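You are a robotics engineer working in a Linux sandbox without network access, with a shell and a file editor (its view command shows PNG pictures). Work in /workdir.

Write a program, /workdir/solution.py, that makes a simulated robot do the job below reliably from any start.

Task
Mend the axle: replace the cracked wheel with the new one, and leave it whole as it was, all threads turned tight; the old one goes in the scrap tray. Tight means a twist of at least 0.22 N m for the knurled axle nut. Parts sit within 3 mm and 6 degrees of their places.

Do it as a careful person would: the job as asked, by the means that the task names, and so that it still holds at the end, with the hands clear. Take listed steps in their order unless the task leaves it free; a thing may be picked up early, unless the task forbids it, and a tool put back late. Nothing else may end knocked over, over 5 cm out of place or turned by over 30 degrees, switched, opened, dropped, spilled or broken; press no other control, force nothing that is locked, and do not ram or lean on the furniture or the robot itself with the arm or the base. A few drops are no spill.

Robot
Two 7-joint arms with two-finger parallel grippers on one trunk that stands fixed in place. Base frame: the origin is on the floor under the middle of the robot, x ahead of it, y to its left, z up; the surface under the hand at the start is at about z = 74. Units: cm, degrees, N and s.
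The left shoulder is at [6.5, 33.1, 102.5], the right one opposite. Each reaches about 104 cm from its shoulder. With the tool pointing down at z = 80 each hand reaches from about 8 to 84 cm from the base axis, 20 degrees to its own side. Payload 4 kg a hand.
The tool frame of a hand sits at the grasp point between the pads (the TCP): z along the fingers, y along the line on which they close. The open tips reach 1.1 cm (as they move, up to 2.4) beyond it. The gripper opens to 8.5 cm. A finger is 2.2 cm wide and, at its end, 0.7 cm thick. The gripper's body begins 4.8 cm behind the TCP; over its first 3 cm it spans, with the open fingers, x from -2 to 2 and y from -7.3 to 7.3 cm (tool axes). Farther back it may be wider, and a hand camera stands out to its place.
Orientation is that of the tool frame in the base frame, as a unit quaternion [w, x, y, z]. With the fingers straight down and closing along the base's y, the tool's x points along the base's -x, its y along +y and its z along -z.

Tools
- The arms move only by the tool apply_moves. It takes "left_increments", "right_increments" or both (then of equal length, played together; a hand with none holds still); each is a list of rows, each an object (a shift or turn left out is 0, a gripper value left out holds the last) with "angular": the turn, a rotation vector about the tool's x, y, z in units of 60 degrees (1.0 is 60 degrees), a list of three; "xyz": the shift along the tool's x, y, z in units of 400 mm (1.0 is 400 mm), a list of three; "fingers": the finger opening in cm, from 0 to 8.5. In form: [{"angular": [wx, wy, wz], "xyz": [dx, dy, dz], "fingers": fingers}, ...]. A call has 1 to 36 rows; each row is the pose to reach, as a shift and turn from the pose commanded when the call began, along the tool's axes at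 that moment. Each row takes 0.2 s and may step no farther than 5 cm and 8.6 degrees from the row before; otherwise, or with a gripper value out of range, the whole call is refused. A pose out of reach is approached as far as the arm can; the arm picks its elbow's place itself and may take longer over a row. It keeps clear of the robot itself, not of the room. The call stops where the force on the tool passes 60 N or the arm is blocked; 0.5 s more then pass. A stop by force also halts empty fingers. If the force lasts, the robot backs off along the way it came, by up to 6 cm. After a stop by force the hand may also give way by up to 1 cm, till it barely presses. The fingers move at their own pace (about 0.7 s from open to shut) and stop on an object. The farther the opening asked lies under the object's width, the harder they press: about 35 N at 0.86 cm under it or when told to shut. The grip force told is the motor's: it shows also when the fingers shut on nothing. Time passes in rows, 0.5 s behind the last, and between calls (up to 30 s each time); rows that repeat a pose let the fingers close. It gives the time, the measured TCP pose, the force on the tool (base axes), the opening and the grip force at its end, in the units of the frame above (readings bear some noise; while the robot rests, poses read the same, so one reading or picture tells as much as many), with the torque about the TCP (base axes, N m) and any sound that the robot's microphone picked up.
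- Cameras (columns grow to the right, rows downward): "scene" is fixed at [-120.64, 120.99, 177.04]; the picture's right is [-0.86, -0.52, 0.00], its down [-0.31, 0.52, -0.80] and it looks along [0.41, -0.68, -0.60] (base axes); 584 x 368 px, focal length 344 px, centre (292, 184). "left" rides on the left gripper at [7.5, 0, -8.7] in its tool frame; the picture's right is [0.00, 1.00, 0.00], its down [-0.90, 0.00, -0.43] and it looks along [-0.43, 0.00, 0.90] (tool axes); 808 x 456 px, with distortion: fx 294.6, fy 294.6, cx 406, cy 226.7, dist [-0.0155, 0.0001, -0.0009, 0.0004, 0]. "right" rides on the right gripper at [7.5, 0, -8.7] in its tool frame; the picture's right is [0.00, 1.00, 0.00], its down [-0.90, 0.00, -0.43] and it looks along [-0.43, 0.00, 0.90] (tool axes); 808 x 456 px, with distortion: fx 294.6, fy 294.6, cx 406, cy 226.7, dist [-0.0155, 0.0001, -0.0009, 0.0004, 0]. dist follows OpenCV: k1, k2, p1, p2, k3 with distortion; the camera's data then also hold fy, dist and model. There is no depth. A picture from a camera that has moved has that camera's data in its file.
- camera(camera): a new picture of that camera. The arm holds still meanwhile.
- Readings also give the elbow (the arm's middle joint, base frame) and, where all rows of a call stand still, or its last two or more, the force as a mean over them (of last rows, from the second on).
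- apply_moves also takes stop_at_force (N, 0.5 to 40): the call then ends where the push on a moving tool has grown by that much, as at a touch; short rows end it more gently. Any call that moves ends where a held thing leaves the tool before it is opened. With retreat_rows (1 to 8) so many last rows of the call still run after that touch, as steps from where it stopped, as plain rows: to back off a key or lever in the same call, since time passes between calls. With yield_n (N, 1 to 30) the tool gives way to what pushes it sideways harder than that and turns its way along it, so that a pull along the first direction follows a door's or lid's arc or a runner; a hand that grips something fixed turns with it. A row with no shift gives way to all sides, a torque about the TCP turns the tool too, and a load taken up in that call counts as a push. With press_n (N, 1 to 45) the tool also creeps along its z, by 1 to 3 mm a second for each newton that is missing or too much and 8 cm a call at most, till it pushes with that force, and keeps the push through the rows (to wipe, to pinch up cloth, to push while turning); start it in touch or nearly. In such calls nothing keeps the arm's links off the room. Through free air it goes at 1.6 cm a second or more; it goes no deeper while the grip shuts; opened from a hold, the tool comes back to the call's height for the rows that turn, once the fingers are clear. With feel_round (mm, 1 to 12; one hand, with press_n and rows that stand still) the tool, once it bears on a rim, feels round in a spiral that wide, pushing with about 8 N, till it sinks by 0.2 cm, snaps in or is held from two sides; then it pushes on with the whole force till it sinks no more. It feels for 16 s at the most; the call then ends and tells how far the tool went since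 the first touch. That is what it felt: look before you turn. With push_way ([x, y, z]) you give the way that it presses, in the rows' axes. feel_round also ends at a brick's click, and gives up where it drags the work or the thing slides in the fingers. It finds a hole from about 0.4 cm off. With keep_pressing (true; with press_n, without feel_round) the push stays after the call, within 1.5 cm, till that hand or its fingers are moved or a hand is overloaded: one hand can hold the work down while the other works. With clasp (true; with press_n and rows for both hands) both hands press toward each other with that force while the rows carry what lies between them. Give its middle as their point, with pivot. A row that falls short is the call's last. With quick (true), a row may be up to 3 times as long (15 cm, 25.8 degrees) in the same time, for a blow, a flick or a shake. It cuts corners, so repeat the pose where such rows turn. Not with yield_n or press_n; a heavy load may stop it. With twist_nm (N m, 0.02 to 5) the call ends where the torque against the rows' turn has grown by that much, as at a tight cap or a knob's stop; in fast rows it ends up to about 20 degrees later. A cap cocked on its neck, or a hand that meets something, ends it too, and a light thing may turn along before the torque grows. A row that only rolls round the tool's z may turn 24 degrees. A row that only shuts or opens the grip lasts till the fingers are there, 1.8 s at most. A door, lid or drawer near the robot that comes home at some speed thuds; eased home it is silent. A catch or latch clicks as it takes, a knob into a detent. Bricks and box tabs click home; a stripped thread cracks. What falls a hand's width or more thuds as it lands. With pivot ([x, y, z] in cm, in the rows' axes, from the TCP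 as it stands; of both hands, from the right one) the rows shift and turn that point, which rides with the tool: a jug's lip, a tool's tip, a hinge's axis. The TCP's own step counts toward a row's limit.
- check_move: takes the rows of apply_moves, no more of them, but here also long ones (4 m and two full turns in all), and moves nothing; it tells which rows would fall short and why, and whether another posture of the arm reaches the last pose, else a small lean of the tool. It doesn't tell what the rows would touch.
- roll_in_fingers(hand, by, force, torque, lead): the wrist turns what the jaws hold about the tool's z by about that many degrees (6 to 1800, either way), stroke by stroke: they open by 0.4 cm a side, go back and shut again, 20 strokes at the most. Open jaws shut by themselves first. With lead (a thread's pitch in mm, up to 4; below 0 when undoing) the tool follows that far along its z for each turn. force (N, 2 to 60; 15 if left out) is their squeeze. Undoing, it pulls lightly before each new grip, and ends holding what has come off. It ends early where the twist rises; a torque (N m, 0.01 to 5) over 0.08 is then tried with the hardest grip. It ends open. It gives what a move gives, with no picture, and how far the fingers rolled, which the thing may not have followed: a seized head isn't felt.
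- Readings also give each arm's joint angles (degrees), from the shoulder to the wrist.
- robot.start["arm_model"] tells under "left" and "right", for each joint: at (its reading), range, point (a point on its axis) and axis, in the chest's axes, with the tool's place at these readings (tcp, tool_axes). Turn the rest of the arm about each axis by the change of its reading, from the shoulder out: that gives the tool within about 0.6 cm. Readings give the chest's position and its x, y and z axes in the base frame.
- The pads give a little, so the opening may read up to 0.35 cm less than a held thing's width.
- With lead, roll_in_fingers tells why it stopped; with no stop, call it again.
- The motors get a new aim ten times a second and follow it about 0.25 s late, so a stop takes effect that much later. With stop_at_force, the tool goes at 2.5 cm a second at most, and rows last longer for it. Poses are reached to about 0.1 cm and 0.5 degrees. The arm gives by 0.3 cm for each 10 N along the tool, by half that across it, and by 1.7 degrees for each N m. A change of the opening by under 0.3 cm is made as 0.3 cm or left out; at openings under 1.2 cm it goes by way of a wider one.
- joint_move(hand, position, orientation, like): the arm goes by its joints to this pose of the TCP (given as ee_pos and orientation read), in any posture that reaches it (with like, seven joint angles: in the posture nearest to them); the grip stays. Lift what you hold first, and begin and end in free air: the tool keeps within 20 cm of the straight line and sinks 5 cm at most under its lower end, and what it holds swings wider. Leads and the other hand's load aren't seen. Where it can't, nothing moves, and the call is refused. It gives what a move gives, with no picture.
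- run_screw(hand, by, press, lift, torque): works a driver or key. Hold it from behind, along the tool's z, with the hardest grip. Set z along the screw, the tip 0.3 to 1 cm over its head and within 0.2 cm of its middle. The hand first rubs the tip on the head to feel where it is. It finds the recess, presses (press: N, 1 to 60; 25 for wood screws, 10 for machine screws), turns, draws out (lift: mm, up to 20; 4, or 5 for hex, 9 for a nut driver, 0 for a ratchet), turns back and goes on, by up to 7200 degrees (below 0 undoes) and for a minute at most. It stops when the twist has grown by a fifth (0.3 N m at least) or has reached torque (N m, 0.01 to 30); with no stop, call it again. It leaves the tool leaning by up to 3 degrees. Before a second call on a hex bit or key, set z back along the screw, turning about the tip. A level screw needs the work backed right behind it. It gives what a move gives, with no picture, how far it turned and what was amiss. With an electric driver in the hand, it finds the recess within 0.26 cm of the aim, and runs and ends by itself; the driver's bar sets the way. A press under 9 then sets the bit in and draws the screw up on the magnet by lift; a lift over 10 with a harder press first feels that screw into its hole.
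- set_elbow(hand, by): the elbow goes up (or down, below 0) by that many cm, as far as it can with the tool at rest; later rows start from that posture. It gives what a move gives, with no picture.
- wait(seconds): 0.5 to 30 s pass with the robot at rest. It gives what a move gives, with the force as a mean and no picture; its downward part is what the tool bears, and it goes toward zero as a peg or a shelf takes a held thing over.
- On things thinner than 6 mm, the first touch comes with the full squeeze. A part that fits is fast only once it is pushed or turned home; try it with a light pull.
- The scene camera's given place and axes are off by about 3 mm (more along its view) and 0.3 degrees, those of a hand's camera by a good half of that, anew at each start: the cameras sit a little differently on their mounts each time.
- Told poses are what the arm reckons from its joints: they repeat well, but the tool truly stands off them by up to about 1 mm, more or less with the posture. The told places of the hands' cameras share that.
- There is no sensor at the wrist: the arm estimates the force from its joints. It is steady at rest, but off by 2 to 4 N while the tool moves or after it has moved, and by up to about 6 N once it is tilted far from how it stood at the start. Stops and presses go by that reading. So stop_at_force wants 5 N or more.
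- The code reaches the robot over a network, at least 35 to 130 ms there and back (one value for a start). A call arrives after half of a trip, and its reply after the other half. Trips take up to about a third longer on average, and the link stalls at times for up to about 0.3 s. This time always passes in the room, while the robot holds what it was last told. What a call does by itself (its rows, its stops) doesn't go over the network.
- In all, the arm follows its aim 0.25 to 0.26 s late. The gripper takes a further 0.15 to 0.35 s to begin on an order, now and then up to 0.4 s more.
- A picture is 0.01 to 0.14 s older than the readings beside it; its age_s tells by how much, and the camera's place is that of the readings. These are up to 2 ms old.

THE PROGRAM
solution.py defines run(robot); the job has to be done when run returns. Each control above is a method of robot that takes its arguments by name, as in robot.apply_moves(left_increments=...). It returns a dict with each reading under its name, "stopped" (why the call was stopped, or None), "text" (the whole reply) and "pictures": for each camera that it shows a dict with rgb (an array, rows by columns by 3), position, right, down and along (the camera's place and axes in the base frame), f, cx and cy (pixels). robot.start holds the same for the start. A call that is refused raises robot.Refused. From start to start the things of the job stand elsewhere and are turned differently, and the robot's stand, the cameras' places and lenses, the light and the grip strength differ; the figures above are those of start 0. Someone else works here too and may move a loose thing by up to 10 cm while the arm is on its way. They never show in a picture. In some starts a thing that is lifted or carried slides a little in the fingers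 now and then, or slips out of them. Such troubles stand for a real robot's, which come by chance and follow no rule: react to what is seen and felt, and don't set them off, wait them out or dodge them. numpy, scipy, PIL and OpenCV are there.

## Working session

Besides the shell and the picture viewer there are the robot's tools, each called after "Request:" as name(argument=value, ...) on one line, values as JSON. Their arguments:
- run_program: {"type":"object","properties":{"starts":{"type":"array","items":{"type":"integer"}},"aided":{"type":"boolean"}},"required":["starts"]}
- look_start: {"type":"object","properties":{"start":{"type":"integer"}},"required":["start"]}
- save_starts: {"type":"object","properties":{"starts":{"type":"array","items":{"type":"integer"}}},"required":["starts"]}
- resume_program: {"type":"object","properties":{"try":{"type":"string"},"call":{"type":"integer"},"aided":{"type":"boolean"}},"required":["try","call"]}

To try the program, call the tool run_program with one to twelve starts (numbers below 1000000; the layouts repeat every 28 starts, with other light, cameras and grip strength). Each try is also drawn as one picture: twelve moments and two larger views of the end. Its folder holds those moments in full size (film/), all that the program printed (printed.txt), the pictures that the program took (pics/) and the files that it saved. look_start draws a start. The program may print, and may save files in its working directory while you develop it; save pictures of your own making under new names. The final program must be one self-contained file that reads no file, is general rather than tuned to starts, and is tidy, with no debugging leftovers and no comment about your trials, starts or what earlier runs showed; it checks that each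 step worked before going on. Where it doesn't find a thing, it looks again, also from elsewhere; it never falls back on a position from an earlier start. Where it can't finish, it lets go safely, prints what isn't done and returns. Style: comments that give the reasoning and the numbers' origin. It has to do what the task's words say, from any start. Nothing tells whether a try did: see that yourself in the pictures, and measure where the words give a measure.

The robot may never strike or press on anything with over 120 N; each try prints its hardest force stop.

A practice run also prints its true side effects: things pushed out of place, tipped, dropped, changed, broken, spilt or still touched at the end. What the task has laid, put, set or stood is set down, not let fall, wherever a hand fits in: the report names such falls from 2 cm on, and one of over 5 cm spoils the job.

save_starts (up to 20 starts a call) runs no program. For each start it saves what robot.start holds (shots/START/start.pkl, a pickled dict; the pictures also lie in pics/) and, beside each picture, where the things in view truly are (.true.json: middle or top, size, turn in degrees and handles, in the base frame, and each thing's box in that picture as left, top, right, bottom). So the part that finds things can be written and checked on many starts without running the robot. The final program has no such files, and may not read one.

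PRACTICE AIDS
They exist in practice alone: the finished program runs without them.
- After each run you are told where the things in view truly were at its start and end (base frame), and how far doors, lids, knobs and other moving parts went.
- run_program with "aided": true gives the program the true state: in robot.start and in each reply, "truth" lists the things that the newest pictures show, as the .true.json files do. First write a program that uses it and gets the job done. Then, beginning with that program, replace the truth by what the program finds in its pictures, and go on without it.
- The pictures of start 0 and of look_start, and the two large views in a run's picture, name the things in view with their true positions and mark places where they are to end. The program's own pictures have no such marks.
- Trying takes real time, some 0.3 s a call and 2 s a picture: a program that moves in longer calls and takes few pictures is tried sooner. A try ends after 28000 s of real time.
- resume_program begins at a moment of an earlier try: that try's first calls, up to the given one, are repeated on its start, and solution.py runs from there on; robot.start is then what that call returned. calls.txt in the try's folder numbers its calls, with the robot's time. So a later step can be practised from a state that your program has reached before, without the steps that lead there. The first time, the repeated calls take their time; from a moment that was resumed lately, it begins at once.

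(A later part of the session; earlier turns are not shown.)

View /workdir/runs/015_start9/film.png

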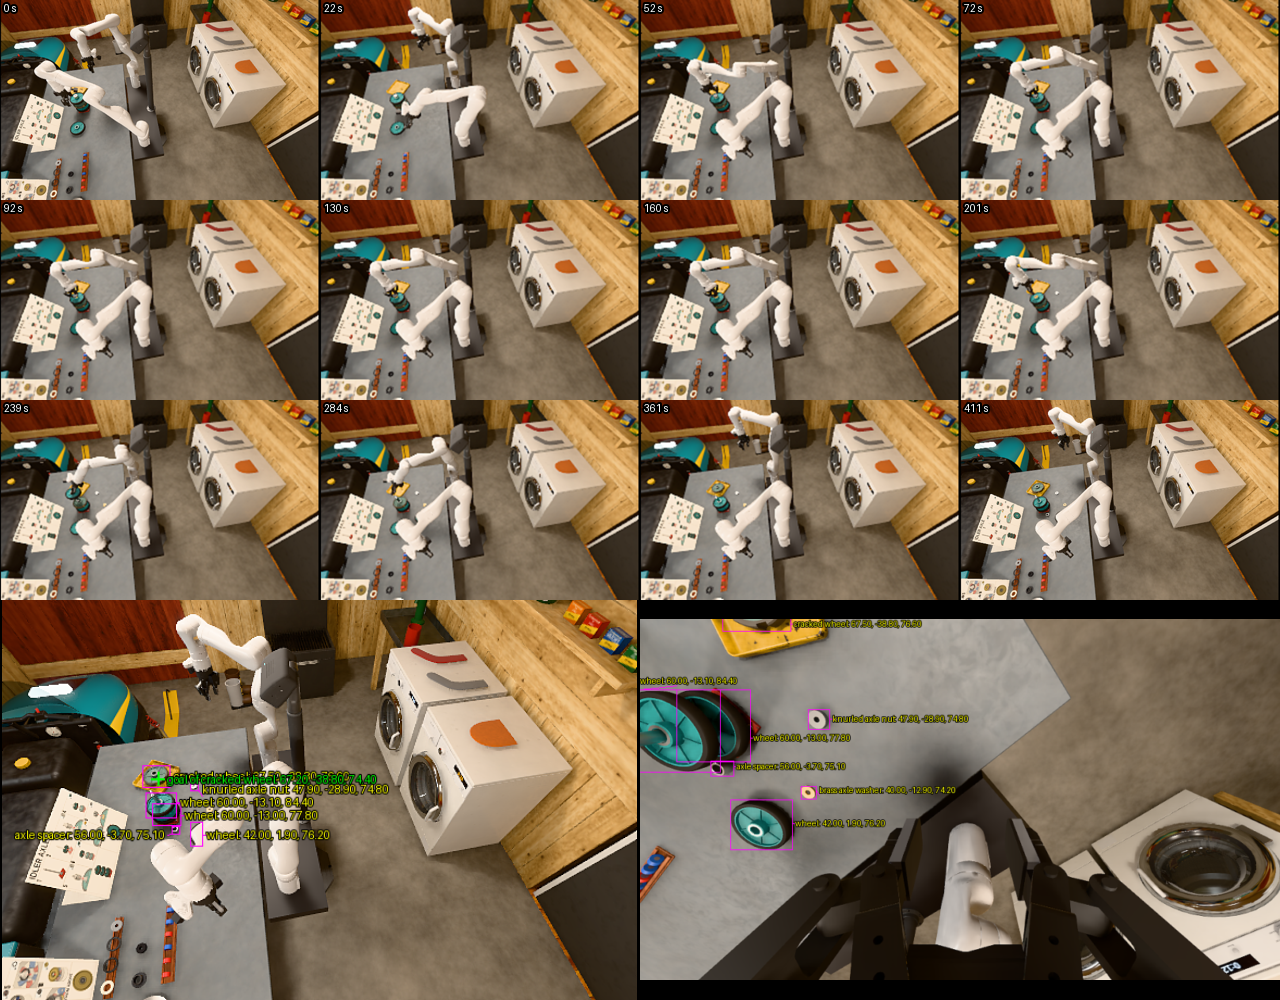

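```bash
cd /workdir; ls; wc -l src/*.py; cat build.sh; cat src/a_parts.py src/b_vision.py
```

```text
__pycache__
build.sh
dev
pics
runs
shots
solution.py
src
start0
   86 src/a_parts.py
  225 src/b_vision.py
  153 src/c_hand.py
  426 src/d_job.py
  890 total
#!/bin/bash
# ./build.sh dev|final
cd /workdir
if [ "$1" = dev ]; then cat src/a_parts.py src/b_vision.py src/c_hand.py src/d_job.py $2 dev/harness.py > solution.py
else cat src/a_parts.py src/b_vision.py src/c_hand.py src/d_job.py | grep -v '#DEV' > solution.py; fi
python3 -m py_compile solution.py && wc -l solution.py
"""Replace the cracked wheel on the upright idler axle.

The leaflet gives the stack from the foot up: wheel, spacer, wheel, spacer,
wheel, washer, nut. Everything above the cracked wheel is parked on the bench,
the cracked wheel goes in the scrap tray, and the stack is built up again with
the spare. All parts are round, so they are found and measured by fitting their
known circles to the edges in the hand cameras' pictures.

Units: cm, degrees, N and N m, in the base frame unless a comment says otherwise.
"""

from dataclasses import dataclass, replace

import cv2
import numpy as np
from scipy.spatial.transform import Rotation

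UP = np.array([0.0, 0.0, 1.0])

# The robot, from its description.
BENCH = 74.0
SHOULDER = {"left": np.array([6.5, 33.1]), "right": np.array([6.5, -33.1])}
CAMERA_MOUNT = np.array([7.5, 0.0, -8.7])  # in the tool frame
PAD_HALF_WIDTH = 1.1
TIP_REACH = 2.35  # finger tips beyond the TCP at openings of 3 to 4 cm
PALM = (2.0, -4.8)  # front edge of the gripper's body, tool x and z
MAX_ROWS = 36

# The shaft stands 9 cm above the middle wheel's hub and would meet the palm of
# an upright hand. At this lean it passes the palm by 1 cm, the camera rides 4 cm
# above its tip, and the camera looks straight down the bore of what is held.
LEAN = 38.0


@dataclass(frozen=True)
class Kind:
    """A round part, as measured in close pictures of it."""

    width: float  # of the cylinder that the fingers take
    radius: float  # of its outline from above
    height: float
    bite: float  # how far the finger tips reach down from its top
    lean: float  # of the hand that takes it
    rings: tuple  # edges seen from above: radius, depth under the top, polarity


# Polarity -1 or +1: darker or brighter outward. Bare metal mirrors the room and
# may be either, which is 0. A wheel shows its teal rim and the hub's steel ring.
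WHEEL = Kind(4.0, 6.55, 4.4, 1.3, LEAN,
             ((5.6, 1.1, -1), (5.28, 1.1, 1), (1.69, 0, 0), (1.17, 0, 0)))
RIM = replace(WHEEL, rings=WHEEL.rings[:2])  # a wheel whose hub is hidden
SPACER = Kind(3.0, 1.5, 2.2, 1.9, LEAN, ((1.5, 0, 0), (1.14, 0, 0)))
WASHER = Kind(3.2, 1.6, 0.5, 0.47, 0.0, ((1.6, 0, 0), (0.53, 0, 0)))
NUT = Kind(3.55, 1.8, 1.6, 1.35, 0.0, ((1.77, 0, 0), (0.56, 0, 0)))

# The axle: the lowest wheel rests on a collar, the shaft narrows to the thread
# at its shoulder, and the tight nut ends flush with the tip.
COLLAR = BENCH + 1.6
AXLE_SHOULDER = BENCH + 19.0
AXLE_TIP = BENCH + 21.3
PITCH = 0.15  # M10
THREAD_LENGTH = 0.95  # how far the nut rises before it comes free
TIGHT = 0.22  # from the task
STACK = (("lowest wheel", WHEEL), ("lower spacer", SPACER), ("middle wheel", WHEEL),
         ("upper spacer", SPACER), ("top wheel", WHEEL), ("washer", WASHER), ("nut", NUT))

# At this height of the TCP a held wheel passes 1.5 cm over the axle's tip.
CRUISE = AXLE_TIP + 7.1

TRAY_SIDE = 18.0
TRAY_RIM = BENCH + 2.8
TRAY_FLOOR = BENCH + 0.4


def point(xy, z):
    return np.array([xy[0], xy[1], z], float)


def apart(a, b):
    """Level distance between two places."""
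    return float(np.hypot(a[0] - b[0], a[1] - b[1]))


def turn(axis, degrees):
    return Rotation.from_euler(axis, degrees, degrees=True).as_matrix()


# ---------------------------------------------------------------- seeing


@dataclass
class Sighting:
    """Where a round part is, and which share of its rings' edges showed there."""

    top: np.ndarray
    axis: np.ndarray
    quality: float

    @property
    def tilt(self):
        return float(np.degrees(np.arccos(min(1.0, self.axis[2]))))


class View:
    """A hand camera's picture, with the hand as it stood."""

    def __init__(self, picture, tool_axes, opening, trim=np.zeros(3)):
        self.picture = picture
        self.tool_axes = tool_axes
        self.opening = opening
        self.origin = np.asarray(picture["position"], float) + tool_axes @ trim
        self.axes = np.array([picture[k] for k in ("right", "down", "along")], float)
        self.rgb = cv2.GaussianBlur(np.asarray(picture["rgb"], np.float32), (0, 0), 0.8)

    def project(self, points):
        """Pixels of points; those behind the camera or far aside fall outside."""
        x, y, z = np.moveaxis((points - self.origin) @ self.axes.T, -1, 0)
        x, y = x / np.maximum(z, 1e-3), y / np.maximum(z, 1e-3)
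        pic = self.picture
        k1, k2, p1, p2, k3 = pic.get("dist", np.zeros(5))
        r2 = np.minimum(x * x + y * y, 4.0)
        gain = 1 + r2 * (k1 + r2 * (k2 + r2 * k3))
        u = x * gain + 2 * p1 * x * y + p2 * (r2 + 2 * x * x)
        v = y * gain + 2 * p2 * x * y + p1 * (r2 + 2 * y * y)
        pixels = np.stack([pic["cx"] + pic["f"] * u,
                           pic["cy"] + pic.get("fy", pic["f"]) * v], -1)
        pixels[(z < 1) | (r2 >= 4.0)] = -1000
        return pixels

    def sample(self, pixels):
        pixels = pixels.astype(np.float32)
        return cv2.remap(self.rgb, pixels[..., 0], pixels[..., 1], cv2.INTER_CUBIC,
                         borderMode=cv2.BORDER_REPLICATE)

    def shows(self, points):
        """Which points lie in the picture and aren't behind the own fingers."""
        pixels = self.project(points)
        size = np.array(self.rgb.shape[1::-1])
        inside = np.all((pixels > 3) & (pixels < size - 4), -1)
        # Each ray, as shares of its length, against the slab that the fingers fill.
        x, y, z = np.moveaxis((points - self.origin) @ self.tool_axes, -1, 0)
        back, ahead = np.maximum(-x, 1e-3), np.maximum(z, 1e-3)
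        enters = (CAMERA_MOUNT[0] - PAD_HALF_WIDTH) / back
        leaves = np.minimum((CAMERA_MOUNT[0] + PAD_HALF_WIDTH) / back,
                            np.minimum((TIP_REACH - CAMERA_MOUNT[2]) / ahead, 1.0))
        finger = (leaves > enters) & (np.abs(y) * leaves > self.opening / 2 - 0.1)
        palm = z * (CAMERA_MOUNT[0] - PALM[0]) / back < PALM[1] - CAMERA_MOUNT[2]
        return inside & ~finger & ~palm

    def plan(self, centre, reach, cell):
        """The level plane through centre as a map: its points, colours and what shows."""
        steps = np.arange(-int(reach / cell), int(reach / cell) + 1) * cell
        points = centre + np.stack(np.broadcast_arrays(steps[None], steps[:, None], 0), -1)
        return points, self.sample(self.project(points)), self.shows(points)

    def colour(self, top, depth, inner, outer):
        """Median colour of a level band round a part's axis."""
        band = np.stack([circle(top, UP, r, depth) for r in np.linspace(inner, outer, 6)])
        colours = self.sample(self.project(band))[self.shows(band)]
        return np.median(colours, 0) if len(colours) else np.ones(3)


def circle(top, axis, radius, depth, count=72):
    across = np.cross(axis, [1.0, 0.0, 0.0] if abs(axis[0]) < 0.9 else UP)
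    across /= np.linalg.norm(across)
    angles = np.linspace(0, 2 * np.pi, count, endpoint=False)[:, None]
    return (top - depth * axis
            + radius * (np.cos(angles) * across + np.sin(angles) * np.cross(axis, across)))


def ring_candidates(view, kind, guess, reach, count):
    """Tops of the best matches of a part's rings within reach of guess, at its height.

    Edges count by how well they run along the ring, whatever their polarity, so
    straight edges and texture cancel out.
    """
    depth = kind.rings[0][1]
    radii = [radius for radius, d, _ in kind.rings if d == depth]
    # One cell to a pixel, but no more cells than about 500 across.
    span = reach + radii[0] + 0.5
    cell = max((view.origin[2] - guess[2] + depth) / view.picture["f"], span / 250)
    points, colours, shows = view.plan(guess - depth * UP, span, cell)
    gx = cv2.Sobel(colours, cv2.CV_32F, 1, 0) / 8
    gy = cv2.Sobel(colours, cv2.CV_32F, 0, 1) / 8
    # Grain gives slopes of 1 to 2 levels a pixel, a dim edge about 10.
    weight = shows / ((gx * gx + gy * gy).sum(2) + 6.0 ** 2)
    cos2 = ((gx * gx - gy * gy).sum(2) * weight).astype(np.float32)
    sin2 = (2 * (gx * gy).sum(2) * weight).astype(np.float32)
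    half = int(radii[0] / cell) + 3
    y, x = np.mgrid[-half:half + 1, -half:half + 1]
    bands = [np.exp(-0.5 * (np.hypot(x, y) - r / cell) ** 2) for r in radii]
    kernel = sum(band / band.sum() for band in bands) / len(bands)
    angle = 2 * np.arctan2(y, x)
    score = (cv2.filter2D(cos2, -1, kernel * np.cos(angle))
             + cv2.filter2D(sin2, -1, kernel * np.sin(angle)))
    found = []
    free = np.linalg.norm(points[..., :2] - guess[:2], axis=-1) <= reach
    for _ in range(count):
        best = np.unravel_index(np.argmax(np.where(free, score, -1)), score.shape)
        if not free[best] or score[best] < 0.15:
            break
        found.append(points[best] + depth * UP)
        free &= np.linalg.norm(points - points[best], axis=-1) > radii[0] / 3
    return found


def fit_rings(view, kind, guess, slack, tilt_slack):
    """Fit a part's rings to the picture's edges, from a guess within 2 or 3 pixels.

    slack (x, y, z) and tilt_slack tell how far its place and tilt are expected to
    differ from the guess and from upright.
    """
    def pose(q):
        axis = np.array([q[3], q[4], 1.0])
        return guess + q[:3], axis / np.linalg.norm(axis)

    def outline(q, grow=0.0):
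        return np.vstack([circle(*pose(q), r + grow, d) for r, d, _ in kind.rings])

    polarity = np.repeat([ring[2] for ring in kind.rings], 72)[:, None]
    prior = np.diag(1 / np.array([*slack, *np.radians([tilt_slack] * 2)]) ** 2)
    steps = np.arange(-5, 5.01, 0.25)
    middles = steps[2:-2]
    q = np.zeros(5)
    for window in (3.0, 2.5, 2.0, 1.5, 1.5, 1.5):
        pixels = view.project(outline(q))
        shows = view.shows(outline(q))
        normal = view.project(outline(q, 0.05)) - pixels
        normal /= np.linalg.norm(normal, axis=1, keepdims=True) + 1e-9
        profile = view.sample(pixels[:, None] + steps[:, None] * normal[:, None])
        slope = profile[:, 4:] - profile[:, :-4]
        # Green and blue carry the rim's contrast to the tyre and the dish.
        strength = np.where(polarity == 0, np.linalg.norm(slope, axis=2),
                            polarity * slope[..., 1:].sum(2))
        peaks = np.zeros_like(strength)
        inner = strength[:, 1:-1]
        peaks[:, 1:-1] = inner * ((inner >= strength[:, :-2]) & (inner >= strength[:, 2:]))
        best = np.argmax(peaks * np.exp(-0.5 * (middles / window) ** 2), 1)
        miss = middles[best]
        edge = shows & (peaks[np.arange(len(best)), best] > 4.0)
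        rates = np.stack([((view.project(outline(q + 1e-3 * e)) - pixels) * normal).sum(1)
                          for e in np.eye(5)], 1) / 1e-3
        # Neighbouring points err together, so each counts as a 1.5 pixel measurement.
        weight = edge / (1 + (2 * miss / window) ** 2) ** 2 / 1.5 ** 2
        q += np.linalg.solve(rates.T @ (weight[:, None] * rates) + prior,
                             rates.T @ (weight * miss) - prior @ q)
    hits = (edge & (np.abs(miss) <= 1.0)).reshape(-1, 72).sum(1)
    shown = np.maximum(shows.reshape(-1, 72).sum(1), 30)
    return Sighting(*pose(q), float(np.mean(hits / shown)))


def sightings(view, kind, guess, reach, rises=(0.0,), slack=0.1, tilt_slack=0.5, count=3):
    """The parts of this kind that show near guess or risen from it, best first."""
    found = [fit_rings(view, kind, top, (2.0, 2.0, slack), tilt_slack)
             for rise in rises
             for top in ring_candidates(view, kind, guess + rise * UP, reach, count)]
    return sorted((s for s in found if s.quality > 0.55), key=lambda s: -s.quality)


def sighting_on_axle(view, kind, lowest, highest):
    """The part of this kind that shows on the upright line from lowest to highest, or None."""
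    # These steps move the rings by 2 or 3 pixels, which the fit can make up.
    found = [fit_rings(view, kind, point(lowest, z), (0.07, 0.07, 0.5), 2.0)
             for z in np.arange(lowest[2], highest + 0.1, 0.3 if kind.lean else 0.2)]
    best = max(found, key=lambda s: s.quality)
    return best if best.quality > 0.55 and apart(best.top, lowest) < 0.4 else None


def wear(view, top):
    """Above 0 for a worn wheel, whose teal has faded and whose black tyre has greyed."""
    red, green, blue = view.colour(top, 1.6, 2.8, 4.6)
    teal = ((green + blue) / 2 - red) / max(green, blue, 1.0)
    grey = view.colour(top, 1.1, 5.8, 6.1)[1] / max(view.colour(top, 1.1, 5.38, 5.5)[1], 1.0)
    _log('wear',round(teal,2),round(grey,2))#DEV
    # teal is about 0.5 when sound and 0.15 when worn; grey is 0.3 and 0.7.
    return float(grey - teal - 0.2)


def find_tray(view, guess, reach, cover=None):
    """Middle of the yellow square near guess, or None.

    cover is the top of a wheel that hides a part of it.
    """
    cell = 0.3
    points, colours, shows = view.plan(point(guess, TRAY_RIM), reach + TRAY_SIDE, cell)
    if cover is not None:
        tyre = cover - WHEEL.rings[0][1] * UP
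        share = (view.origin[2] - tyre[2]) / (view.origin[2] - TRAY_RIM)
        crossing = view.origin + share * (points - view.origin)
        shows &= np.linalg.norm(crossing - tyre, axis=-1) > WHEEL.radius + 0.1
    red, green, blue = np.moveaxis(colours, -1, 0)
    # The tray stays above 0.3 in glare; tinted paper and bench stay under 0.12.
    yellow = (((red + green) / 2 - blue > 0.2 * red) & (green > 0.6 * red)
              & (red > 40) & shows).astype(np.float32)
    other = shows.astype(np.float32) - yellow
    half = int(TRAY_SIDE / cell)
    y, x = np.mgrid[-half:half + 1, -half:half + 1] * cell
    near = np.linalg.norm(points[..., :2] - guess[:2], axis=-1) <= reach
    best = (0.0, None)
    for angle in np.radians(np.arange(0, 90, 5)):
        out = np.maximum(np.abs(x * np.cos(angle) + y * np.sin(angle)),
                         np.abs(y * np.cos(angle) - x * np.sin(angle))) - TRAY_SIDE / 2
        square, border = (out <= 0).astype(np.float32), ((out > 0) & (out < 3)).astype(np.float32)
        score = cv2.filter2D(yellow, -1, square - border) - cv2.filter2D(other, -1, square)
        at = np.unravel_index(np.argmax(np.where(near, score, -1)), score.shape)
        # The yellow must make up half of what shows of the square, and some 10 cm2 at least.
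        shown = cv2.filter2D(yellow + other, -1, square)[at]
        if score[at] > max(best[0], 0.5 * shown, 10 / cell ** 2):
            best = (score[at], points[at])
    return best[1]
```

```bash
cd /workdir; cat src/c_hand.py
```

```text
# ---------------------------------------------------------------- moving


class Setback(Exception):
    """A step went wrong in a way that a fresh look and another try may mend."""


class Halt(Exception):
    """The job can't go on."""


def attitude(azimuth, lean=0.0, roll=0.0):
    """Tool axes: fingers down and leaning toward azimuth, with the camera on that side."""
    return turn("z", azimuth) @ turn("y", -lean) @ np.diag([1.0, -1.0, -1.0]) @ turn("z", roll)


def row(shift=(0, 0, 0), swing=(0, 0, 0), **fingers):
    """A row of apply_moves from cm and degrees."""
    return {"xyz": [float(s) / 40 for s in shift],
            "angular": [float(s) / 60 for s in swing], **fingers}


class Hand:
    """One arm, its latest readings, and where a part sits or is to sit in its fingers."""

    def __init__(self, robot, side):
        self.robot = robot
        self.side = side
        self.outward = 1 if side == "left" else -1
        # The camera's true place less its told one, in tool axes, for each lean.
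        self.trim = {0.0: np.zeros(3), LEAN: np.zeros(3)}
        self.holding = False
        self.expect(WHEEL)
        self.read(robot.start)

    def expect(self, kind):
        """Assume the ideal hold of this kind: the pads' lowest point on its axis."""
        self.kind = kind
        self.lean = kind.lean
        lowest = np.array([-PAD_HALF_WIDTH if kind.lean else 0.0, 0.0, TIP_REACH])
        self.hold = lowest + kind.bite * attitude(0, kind.lean).T @ UP

    @property
    def top(self):
        """The middle of the held part's top."""
        return self.position + self.axes @ self.hold

    def read(self, reply):
        def reading(name):
            return np.array(reply[f"{self.side}_{name}"], float)

        self.position = reading("ee_pos")
        self.axes = Rotation.from_quat(np.roll(reading("orientation"), -1)).as_matrix()
        self.opening = float(reading("gripper_width"))
        self.force = reading("ft_force")
        self.torque = reading("torque")
        self.stopped = reply.get("stopped")

    def play(self, rows, **options):
        self.read(self.robot.apply_moves(**{f"{self.side}_increments": rows}, **options))
        if self.holding and self.opening < self.kind.width - 0.5:
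            self.holding = False
            raise Setback("it slipped out of the fingers")

    def look(self):
        picture = self.robot.camera(camera=self.side)["pictures"][self.side]
        return View(picture, self.axes, self.opening, self.trim[self.kind.lean])

    def facing(self, place, roll=0.0):
        """The attitude for work at a place, which holds the part upright."""
        x, y = place[:2] - SHOULDER[self.side]
        # A leaning hand in line with its forearm locks the wrist, so it points a little
        # aside: more where the elbow would fold up, and not at all near full reach.
        aside = np.interp(np.hypot(x, y), [40, 50, 80, 88], [40, 20, 20, 0]) * self.kind.lean / LEAN
        return attitude(np.degrees(np.arctan2(y, x)) + self.outward * aside, self.lean, roll)

    def go(self, position, axes=None, **fingers):
        """Through free air in a straight line, easing in and out."""
        shift = self.axes.T @ (position - self.position)
        swing = np.zeros(3) if axes is None else np.degrees(
            Rotation.from_matrix(self.axes.T @ axes).as_rotvec())
        # The eased path peaks at 1.5 times its mean speed; a row may be 5 cm and 8.6 degrees.
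        count = int(1.5 * max(np.linalg.norm(shift) / 4.8, np.linalg.norm(swing) / 8.3)) + 2
        times = np.arange(1, count + 1) / count
        self.play([row(shift * s, swing * s, **fingers) for s in times ** 2 * (3 - 2 * times)])
        if self.stopped or np.linalg.norm(position - self.position) > 1.0:
            raise Setback(f"the {self.side} arm fell short: {self.stopped or 'out of reach'}")

    def bring(self, top, axes=None, **fingers):
        """Like go, for the held part's top."""
        self.go(top - (self.axes if axes is None else axes) @ self.hold, axes, **fingers)

    def rise(self):
        if self.position[2] < CRUISE - 0.5:
            self.go(point(self.position, CRUISE))

    def settle(self, top):
        """Take out the millimetre by which the joints' friction leaves a move short."""
        for _ in range(2):
            if np.linalg.norm(top - self.top) < 0.06:
                return
            self.play([row(self.axes.T @ (top - self.top))] * 2)

    def feel_to(self, top, force=6.0, step=0.4):
        """Bring the held part's top there slowly, or till it touches. Gives the way left."""
        for _ in range(4):
            way = self.axes.T @ (top - self.top)
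            length = np.linalg.norm(way)
            count = min(int(length / step) + 1, MAX_ROWS)
            self.play([row(way * k / count) for k in range(1, count + 1)], stop_at_force=force)
            left = float(np.linalg.norm(top - self.top))
            # The force reading wanders by some newtons on the way: a real touch repeats.
            if not self.stopped or left < 0.5 or length - left < 0.3:
                break
        return left

    def roll(self, degrees, fingers, lead=0.0):
        """Set the fingers, then roll the wrist and advance by lead."""
        # Faster than 65 degrees a second, the whole arm swings to help the wrist.
        count = int(np.ceil(abs(degrees) / 13))
        self.play([row(fingers=fingers)]
                  + [row((0, 0, lead * k / count), (0, 0, degrees * k / count))
                     for k in range(1, count + 1)])
        if self.stopped:
            raise Setback(f"the wrist was stopped: {self.stopped}")

    @property
    def gap(self):
        """An opening that passes the part by 8 mm a side."""
        return self.kind.width + 1.6

    def shut(self):
        self.play([row(fingers=0.0)])

    def release(self):
        self.holding = False
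        self.play([row(fingers=self.gap)])

    def gauge(self, view):
        """Measure how the part sits in the fingers, since it may have slid or pivoted."""
        # Only a wheel is large enough to tell its distance and tilt well.
        slack, tilt_slack = (0.5, 5.0) if self.kind is WHEEL else (0.1, 2.0)
        seen = sightings(view, self.kind, self.top, 1.5, (0.0, -0.5), slack, tilt_slack)
        _log('gauge',np.round(self.top,2),[(np.round(s.top,2).tolist(),round(s.quality,2),round(s.tilt,1)) for s in seen])#DEV
        if not seen:
            raise Setback("it doesn't show in the fingers as it should")
        self.hold = self.axes.T @ (seen[0].top - self.position)
        x, _, z = self.axes.T @ seen[0].axis
        self.lean = float(np.degrees(np.arctan2(x, -z)))
        if abs(self.lean - self.kind.lean) > 7.0:
            raise Setback("it has tipped in the fingers")
```

```bash
cd /workdir; cat src/d_job.py
```

```text
# ---------------------------------------------------------------- the job

# Places of the left TCP for a wide view, mirrored for the right one.
LOOKOUTS = ((42, 25, 112), (52, 18, 116), (36, 38, 112), (34, 18, 122))
REST = (28, 50, 115)  # out of the other arm's way
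STROKE = 110.0  # the wrist rolls this far to either side before the elbow has to swing


@dataclass(eq=False)
class Part:
    name: str
    kind: Kind
    seat: float  # height of its top when it sits on the axle
    top: np.ndarray  # where it was last seen or left


class Job:
    def __init__(self, robot):
        self.left, self.right = Hand(robot, "left"), Hand(robot, "right")
        self.near = self.far = self.axle = self.tray = self.spare = None
        self.stack = []
        self.view = None

    # ------------------------------------------------------------ getting about

    def rest(self, hand):
        place = np.array(REST) * (1, hand.outward, 1)
        if apart(hand.position, place) > 2:
            hand.rise()
            hand.go(place, attitude(40 * hand.outward))

    def call_up(self, hand):
        """Make room for this hand."""
        self.rest(self.right if hand is self.left else self.left)

    def travel(self, hand, top, roll=0.0):
        """Bring the hand's hold to top, over everything on the bench unless it is close by."""
        axes = hand.facing(top, roll)
        fingers = {} if hand.holding else {"fingers": hand.gap}
        goal = top - axes @ hand.hold
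        if apart(hand.position, goal) > 3 or np.trace(hand.axes.T @ axes) < 2.9:
            hand.rise()
            if goal[2] < CRUISE - 1:
                hand.go(point(goal, CRUISE), axes, **fingers)
        if np.linalg.norm(goal - hand.position) > 0.2 or np.trace(hand.axes.T @ axes) < 2.999:
            hand.go(goal, axes, **fingers)

    def over_axle(self, kind):
        """The top of a part that clears the axle's tip by 1.5 cm."""
        return point(self.axle, AXLE_TIP + 1.5 + kind.height)

    def on_axle(self, top):
        return apart(top, self.axle) < 0.7

    # ------------------------------------------------------------ finding things

    def survey(self):
        """Find the axle, the spare and the tray."""
        for hand in (self.left, self.right):
            # Half of the half turn that brings the camera to the front, the way the wrist can go.
            lookout = np.array(LOOKOUTS[0]) * (1, hand.outward, 1)
            hand.go((hand.position + lookout) / 2, attitude(0, 0, 90 * hand.outward))
            hand.go(lookout, attitude(0, LEAN))
        seats = COLLAR + np.cumsum([kind.height for _, kind in STACK])
        stacks, wheels = [], []
        for lookout in LOOKOUTS:
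            for hand in (self.left, self.right):
                if lookout is not LOOKOUTS[0]:
                    hand.go(np.array(lookout) * (1, hand.outward, 1))
                view = hand.look()
                ahead = (62.0, 12.0 * hand.outward)
                stacks += sightings(view, RIM, point(ahead, seats[-3]), 40, slack=0.3, count=6)
                wheels += sightings(view, WHEEL, point(ahead, BENCH + WHEEL.height), 40, count=6)
                if hand is self.right and self.tray is None:
                    self.tray = find_tray(view, np.array(ahead), 40)
            stacks.sort(key=lambda s: -s.quality)
            _log('survey',[(np.round(s.top,1).tolist(),round(s.quality,2)) for s in stacks+wheels],self.tray)#DEV
            # The stack's lowest wheel looks much like one on the bench.
            loose = [s for s in wheels if stacks and apart(s.top, stacks[0].top) > 11]
            if loose and self.tray is not None:
                break
        else:
            raise Halt("the axle, the spare wheel or the tray isn't to be seen")
        self.axle = stacks[0].top[:2]
        self.stack = [Part(name, kind, seat, None) for (name, kind), seat in zip(STACK, seats)]
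        self.spare = Part("new wheel", WHEEL, np.nan, max(loose, key=lambda s: s.quality).top)
        self.near, self.far = sorted((self.left, self.right),
                                     key=lambda hand: apart(SHOULDER[hand.side], self.axle))

    def sight_top_wheel(self, hand, roll=0.0):
        """The top wheel as the hand's camera sees it from close above, and the hand's axes."""
        for lift in (0.0, 2.0, 4.0):
            goal = self.over_axle(hand.kind) + lift * UP
            if self.on_axle(hand.top):
                hand.bring(goal, hand.facing(goal, roll))
            else:
                self.travel(hand, goal, roll)
            seen = sightings(hand.look(), RIM, point(self.axle, self.stack[-3].seat), 3, slack=1.0)
            _log('sight',[(np.round(s.top,2).tolist(),round(s.quality,2)) for s in seen])#DEV
            if seen:
                return seen[0].top, hand.axes
        raise Halt("the top wheel doesn't show from close by")

    def calibrate(self):
        """Fix the axle's place, and how far each camera sits off its told place.

        An error of the camera's place rolls with the wrist and the axle doesn't, so
        three views with different rolls tell the two apart.
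        """
        leaning = {}
        for hand in (self.far, self.near):
            self.call_up(hand)
            leaning[hand] = self.sight_top_wheel(hand)
            self.axle = leaning[hand][0][:2]
        self.near.expect(NUT)
        views = [self.sight_top_wheel(self.near, roll) for roll in (-STROKE, 0.0, STROKE)]
        height = self.stack[-3].seat
        terms = np.vstack([np.hstack([np.eye(3)[:, :2], -axes]) for _, axes in views])
        values = np.concatenate([top - height * UP for top, _ in views])
        solved = np.linalg.lstsq(terms, values, rcond=None)[0]
        _log('calib',solved.round(3),(terms@solved-values).round(2))#DEV
        self.axle, self.near.trim[0.0] = solved[:2], solved[2:]
        for hand, (top, axes) in leaning.items():
            hand.trim[LEAN] = axes.T @ (point(self.axle, height) - top)
            _log('trim',hand.side,hand.trim[LEAN].round(2))#DEV
        for part in self.stack:
            part.top = point(self.axle, part.seat)

    def others(self, part):
        """The other parts that lie about."""
        return [other for other in {*self.stack, self.spare}
                if other is not part and not self.on_axle(other.top)]

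    def spot(self, view, part, reach):
        """The best sighting of a part on the bench that isn't some other part, or None."""
        slack, tilt_slack = (0.5, 4.0) if part.kind is WHEEL else (0.05, 0.5)
        guess = point(part.top, BENCH + part.kind.height)
        found = sightings(view, part.kind, guess, reach, (0.0,), slack, tilt_slack, count=6)
        _log('spot',part.name,[(np.round(s.top,2).tolist(),round(s.quality,2),round(s.tilt,1)) for s in found])#DEV
        for seen in found:
            if (seen.quality > 0.65 and apart(seen.top, self.axle) > 3
                    and all(apart(seen.top, other.top) > 2 for other in self.others(part))):
                return seen
        return None

    def search(self, hand, part):
        """Look for a part from high above its last place, then from around it."""
        for offset in ((-6, 0), (-16, 10), (-16, -10), (2, 16), (2, -16)):
            self.travel(hand, point(part.top[:2] + offset, CRUISE))
            seen = self.spot(hand.look(), part, 28)
            if seen:
                return seen
        raise Halt(f"the {part.name} isn't to be seen")

    def locate(self, hand, part):
        """Hover over a part with open fingers and see where it is now."""
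        hand.expect(part.kind)
        if self.on_axle(part.top):
            self.travel(hand, self.over_axle(part.kind))
            # From above a spacer looks like the hub that it stands on; touch tells them apart.
            if part.kind is SPACER:
                return
            self.view = hand.look()
            seen = sighting_on_axle(self.view, part.kind, point(self.axle, part.seat),
                                    AXLE_TIP + part.kind.height)
            _log('on axle',part.name,seen and (seen.top.round(2),round(seen.quality,2),round(seen.tilt,1)))#DEV
            if seen:
                # A part that is about at its seat is on it.
                part.top = point(self.axle, seen.top[2] if seen.top[2] > part.seat + 0.3 else part.seat)
                return
            part.top = self.search(hand, part).top
        for _ in range(4):
            self.travel(hand, part.top + 5 * UP)
            self.view = hand.look()
            seen = self.spot(self.view, part, 12) or self.search(hand, part)
            moved = apart(seen.top, part.top)
            part.top = seen.top
            if moved < 1.5 and apart(hand.top, part.top) < 2:
                return
        raise Setback("it isn't where it was seen")

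    def free_place(self, hand, part):
        """A place on the bare bench before the axle, with room for the hand round it."""
        x, y = np.meshgrid(np.arange(-32.0, -5.0), np.arange(-30.0, 31.0))
        places = self.axle + np.stack([x.ravel(), y.ravel()], 1)

        def distance(place):
            return np.linalg.norm(places - place[:2], axis=1)

        def crowding(place, room):
            return np.maximum(0.0, room - distance(place))

        # A leaning hand has its wrist 19 cm nearer to the shoulder than an upright one, so
        # the upright parts go close by. Neither arm should reach far across the trunk.
        shoulder = SHOULDER[hand.side]
        nearest, farthest = (47, 68) if part.kind.lean else (33, 42)
        across = hand.outward * (shoulder[1] - places[:, 1]) - (places[:, 0] - shoulder[0])
        cost = (0.2 * distance(self.axle) + 3 * crowding(self.axle, 20)
                + 2 * crowding(shoulder, nearest) + np.maximum(0.0, distance(shoulder) - farthest)
                + 0.5 * np.maximum(0.0, across) + crowding(self.tray, TRAY_SIDE + part.kind.radius))
        for other in self.others(part):
            room = part.kind.radius + other.kind.radius
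            cost += 3 * crowding(other.top, room + 6) + 0.3 * crowding(other.top, room + 10)
        return places[np.argmin(cost)]

    # ------------------------------------------------------------ handling parts

    def grip(self, hand, part):
        """Lower the open fingers round a part and shut them."""
        top = part.top.copy()
        for _ in range(3):
            if hand.feel_to(top, 8.0, 0.5) > 0.5:
                raise Setback("something is in the fingers' way")
            hand.settle(top)
            hand.shut()
            error = hand.opening - part.kind.width
            if abs(error) < 0.3:
                hand.holding = True
                return
            hand.release()
            if part.kind is not WASHER:
                break
            # The washer is 5 mm thin: too wide is the hub under it, too narrow is above it.
            top[2] += 0.12 * np.sign(error)
        raise Setback("the fingers missed it")

    def take(self, hand, part):
        if part.kind is NUT and self.on_axle(part.top):
            self.undo_nut(hand, part)
            return
        self.grip(hand, part)
        if self.on_axle(part.top):
            if hand.feel_to(point(hand.top, self.over_axle(part.kind)[2]), 15.0, 0.5) > 1.0:
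                raise Setback("it jams on the axle")

    def set_down(self, hand, part, floor):
        """Lower the held part straight onto a floor and let go of it."""
        # Aiming 2 mm low makes sure of the touch; a part that has slid touches early.
        if hand.feel_to(point(hand.top, floor + part.kind.height - 0.2), step=0.3) > 1.5:
            raise Setback("something lies under it")
        part.top = point(hand.top, floor + part.kind.height)
        hand.release()

    def park(self, hand, part):
        self.travel(hand, point(self.free_place(hand, part), BENCH + part.kind.height + 2.5))
        self.set_down(hand, part, BENCH)

    def scrap(self, hand, part):
        """Set the held wheel down in the tray."""
        # Sideways first and then ahead, since the leaflet stands behind the axle.
        corner = (min(self.axle[0], self.tray[0]), self.tray[1])
        self.travel(hand, point(corner, BENCH + 2 * WHEEL.height + 1.5))
        for _ in range(4):
            # Just over the rim, the tray shows all round the wheel.
            hand.bring(point(self.tray, TRAY_RIM + WHEEL.height + 1.5), hand.facing(self.tray))
            view = hand.look()
            hand.gauge(view)
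            tray = find_tray(view, self.tray, 14, cover=hand.top)
            _log('tray',tray)#DEV
            if tray is None:
                raise Setback("the tray isn't where it was")
            moved, self.tray = apart(tray, self.tray), tray
            if moved < 3:
                hand.bring(point(self.tray, hand.top[2]), hand.facing(self.tray))
                self.set_down(hand, part, TRAY_FLOOR)
                return
        raise Setback("the tray doesn't stay put")

    def thread_on(self, hand, part):
        """Slide the held part down the axle onto its seat, or the nut onto the thread's start."""
        kind = part.kind
        rest = part.seat + (THREAD_LENGTH if kind is NUT else 0.0)
        above = point(self.axle, AXLE_TIP + kind.height + 0.6)
        self.travel(hand, self.over_axle(kind))
        for _ in range(3):
            hand.gauge(hand.look())
            hand.bring(above, hand.facing(self.axle))
            hand.settle(above)
            left = hand.feel_to(point(hand.top, rest - 0.2), step=0.4 if kind.lean else 0.2)
            if left > 0.5:
                hand.play([row()] * 2, press_n=8, feel_round=3, push_way=list(hand.axes.T @ -UP))
                left = hand.feel_to(point(hand.top, rest - 0.2), step=0.3)
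            if left < 0.5:
                part.top = point(self.axle, rest)
                return
            hand.feel_to(point(hand.top, self.over_axle(kind)[2]), 15.0)
        raise Setback("it doesn't go onto the axle")

    def mount(self, hand, part):
        self.thread_on(hand, part)
        if part.kind is NUT:
            self.tighten_nut(hand, part)
        hand.release()

    def recover(self, hand, part, lost):
        """After a setback: end with empty fingers, clear of the bench."""
        low = hand.top[2] - part.kind.height < AXLE_TIP
        if hand.holding and self.on_axle(hand.top) and low:
            hand.feel_to(point(hand.top, part.seat))
            part.top = point(self.axle, hand.top[2])
        elif hand.holding:
            self.park(hand, part)
        elif lost:
            part.top = (point(self.axle, part.seat) if self.on_axle(hand.top)
                        else point(hand.top, BENCH + part.kind.height))
        hand.release()
        hand.rise()

    def move(self, hand, part, deliver, arrived):
        """Take a part and deliver it, until a look shows that it has arrived."""
        self.call_up(hand)
        for _ in range(6):
            taken = False
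            try:
                self.locate(hand, part)
                if arrived(part):
                    return
                taken = True
                self.take(hand, part)
                deliver(hand, part)
            except Setback as setback:
                print(f"{part.name}: {setback}")
                self.recover(hand, part, taken)
        raise Halt(f"the {part.name} couldn't be put in its place")

    def parked(self, part):
        return apart(part.top, self.axle) > 14 and part.top[2] < BENCH + part.kind.height + 1

    def scrapped(self, part):
        return (apart(part.top, self.tray) < 3.5
                and part.top[2] < TRAY_FLOOR + part.kind.height + 0.5)

    def seated(self, part):
        return self.on_axle(part.top) and abs(part.top[2] - part.seat) < 0.3

    # ------------------------------------------------------------ the nut

    def undo_nut(self, hand, nut):
        """Unscrew the nut and lift it off the axle."""
        hand.bring(hand.top, hand.facing(self.axle, STROKE))
        self.grip(hand, nut)
        hand.holding = False
        # Two strokes more than the thread needs, as its height is known to a millimetre only.
        to_rise = max(0.0, nut.seat + THREAD_LENGTH - nut.top[2])
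        lead = PITCH * 2 * STROKE / 360
        for stroke in range(int(to_rise / lead) + 2):
            if stroke:
                hand.roll(2 * STROKE, fingers=hand.gap - 0.6)
            hand.roll(-2 * STROKE, fingers=0.0, lead=-lead if stroke * lead < to_rise else 0.0)
        hand.holding = True
        if hand.feel_to(point(hand.top, self.over_axle(NUT)[2]), 7.0, 0.2) > 1.0:
            hand.holding = False
            raise Setback("it is still on the thread")

    def twist(self, hand):
        """The torque that the nut bears while the hardest grip slips round it."""
        # One reading is off by 0.1 N m, and after a fast turn the pads have already relaxed.
        # So many short nudges are averaged, less the same nudges with open fingers.
        means = []
        for fingers in (0.0, hand.gap):
            hand.play([row(fingers=fingers)])
            torques = []
            for _ in range(7):
                hand.play([row(swing=(0, 0, 3))])
                torques.append(hand.torque[2])
            means.append(np.mean(torques[1:]))
        hand.roll(-42.0, hand.gap)
        return float(means[0] - means[1])

    def tighten_nut(self, hand, nut):
        """Screw the nut down from the thread's start and turn it tight."""
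        hand.holding = False
        lead = PITCH * 2 * STROKE / 360
        hand.roll(STROKE, fingers=0.0, lead=lead / 2)
        hand.release()
        top = nut.top - lead / 2 * UP
        hand.expect(NUT)
        hand.settle(top)
        for stroke in range(int(THREAD_LENGTH / lead) + 1):
            hand.roll(-2 * STROKE, fingers=hand.gap - 0.6)
            hand.roll(2 * STROKE, fingers=0.0, lead=lead if top[2] - stroke * lead > nut.seat else 0.0)
        hand.roll(-STROKE, fingers=hand.gap - 0.6)
        for _ in range(4):
            twist = self.twist(hand)
            print(f"nut: twist {twist:.2f} N m")
            if twist >= TIGHT:
                nut.top = point(self.axle, nut.seat)
                return
            hand.roll(-STROKE, fingers=hand.gap - 0.6)
            hand.roll(2 * STROKE, fingers=0.0)
            hand.roll(-STROKE, fingers=hand.gap - 0.6)
        raise Halt("the nut doesn't turn tight")

    # ------------------------------------------------------------ all in order

    def mend(self):
        self.survey()
        self.calibrate()
        removed = []
        for part in self.stack[:1:-1]:
            if part.kind is WHEEL:
                self.locate(self.near, part)
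                if wear(self.view, part.top) > 0:
                    break
            self.move(self.near, part, self.park, self.parked)
            removed.append(part)
        else:
            raise Halt("neither of the wheels within reach is cracked")
        self.move(self.right, part, self.scrap, self.scrapped)
        self.spare.seat = part.seat
        self.move(self.left, self.spare, self.mount, self.seated)
        for part in reversed(removed):
            self.move(self.near, part, self.mount, self.seated)


def run(robot):
    job = Job(robot)
    try:
        job.mend()
        print("The axle is mended.")
    except (Halt, Setback, robot.Refused) as reason:
        print(f"Not done: {reason}")
    for hand in (job.left, job.right):
        job.rest(hand)
```

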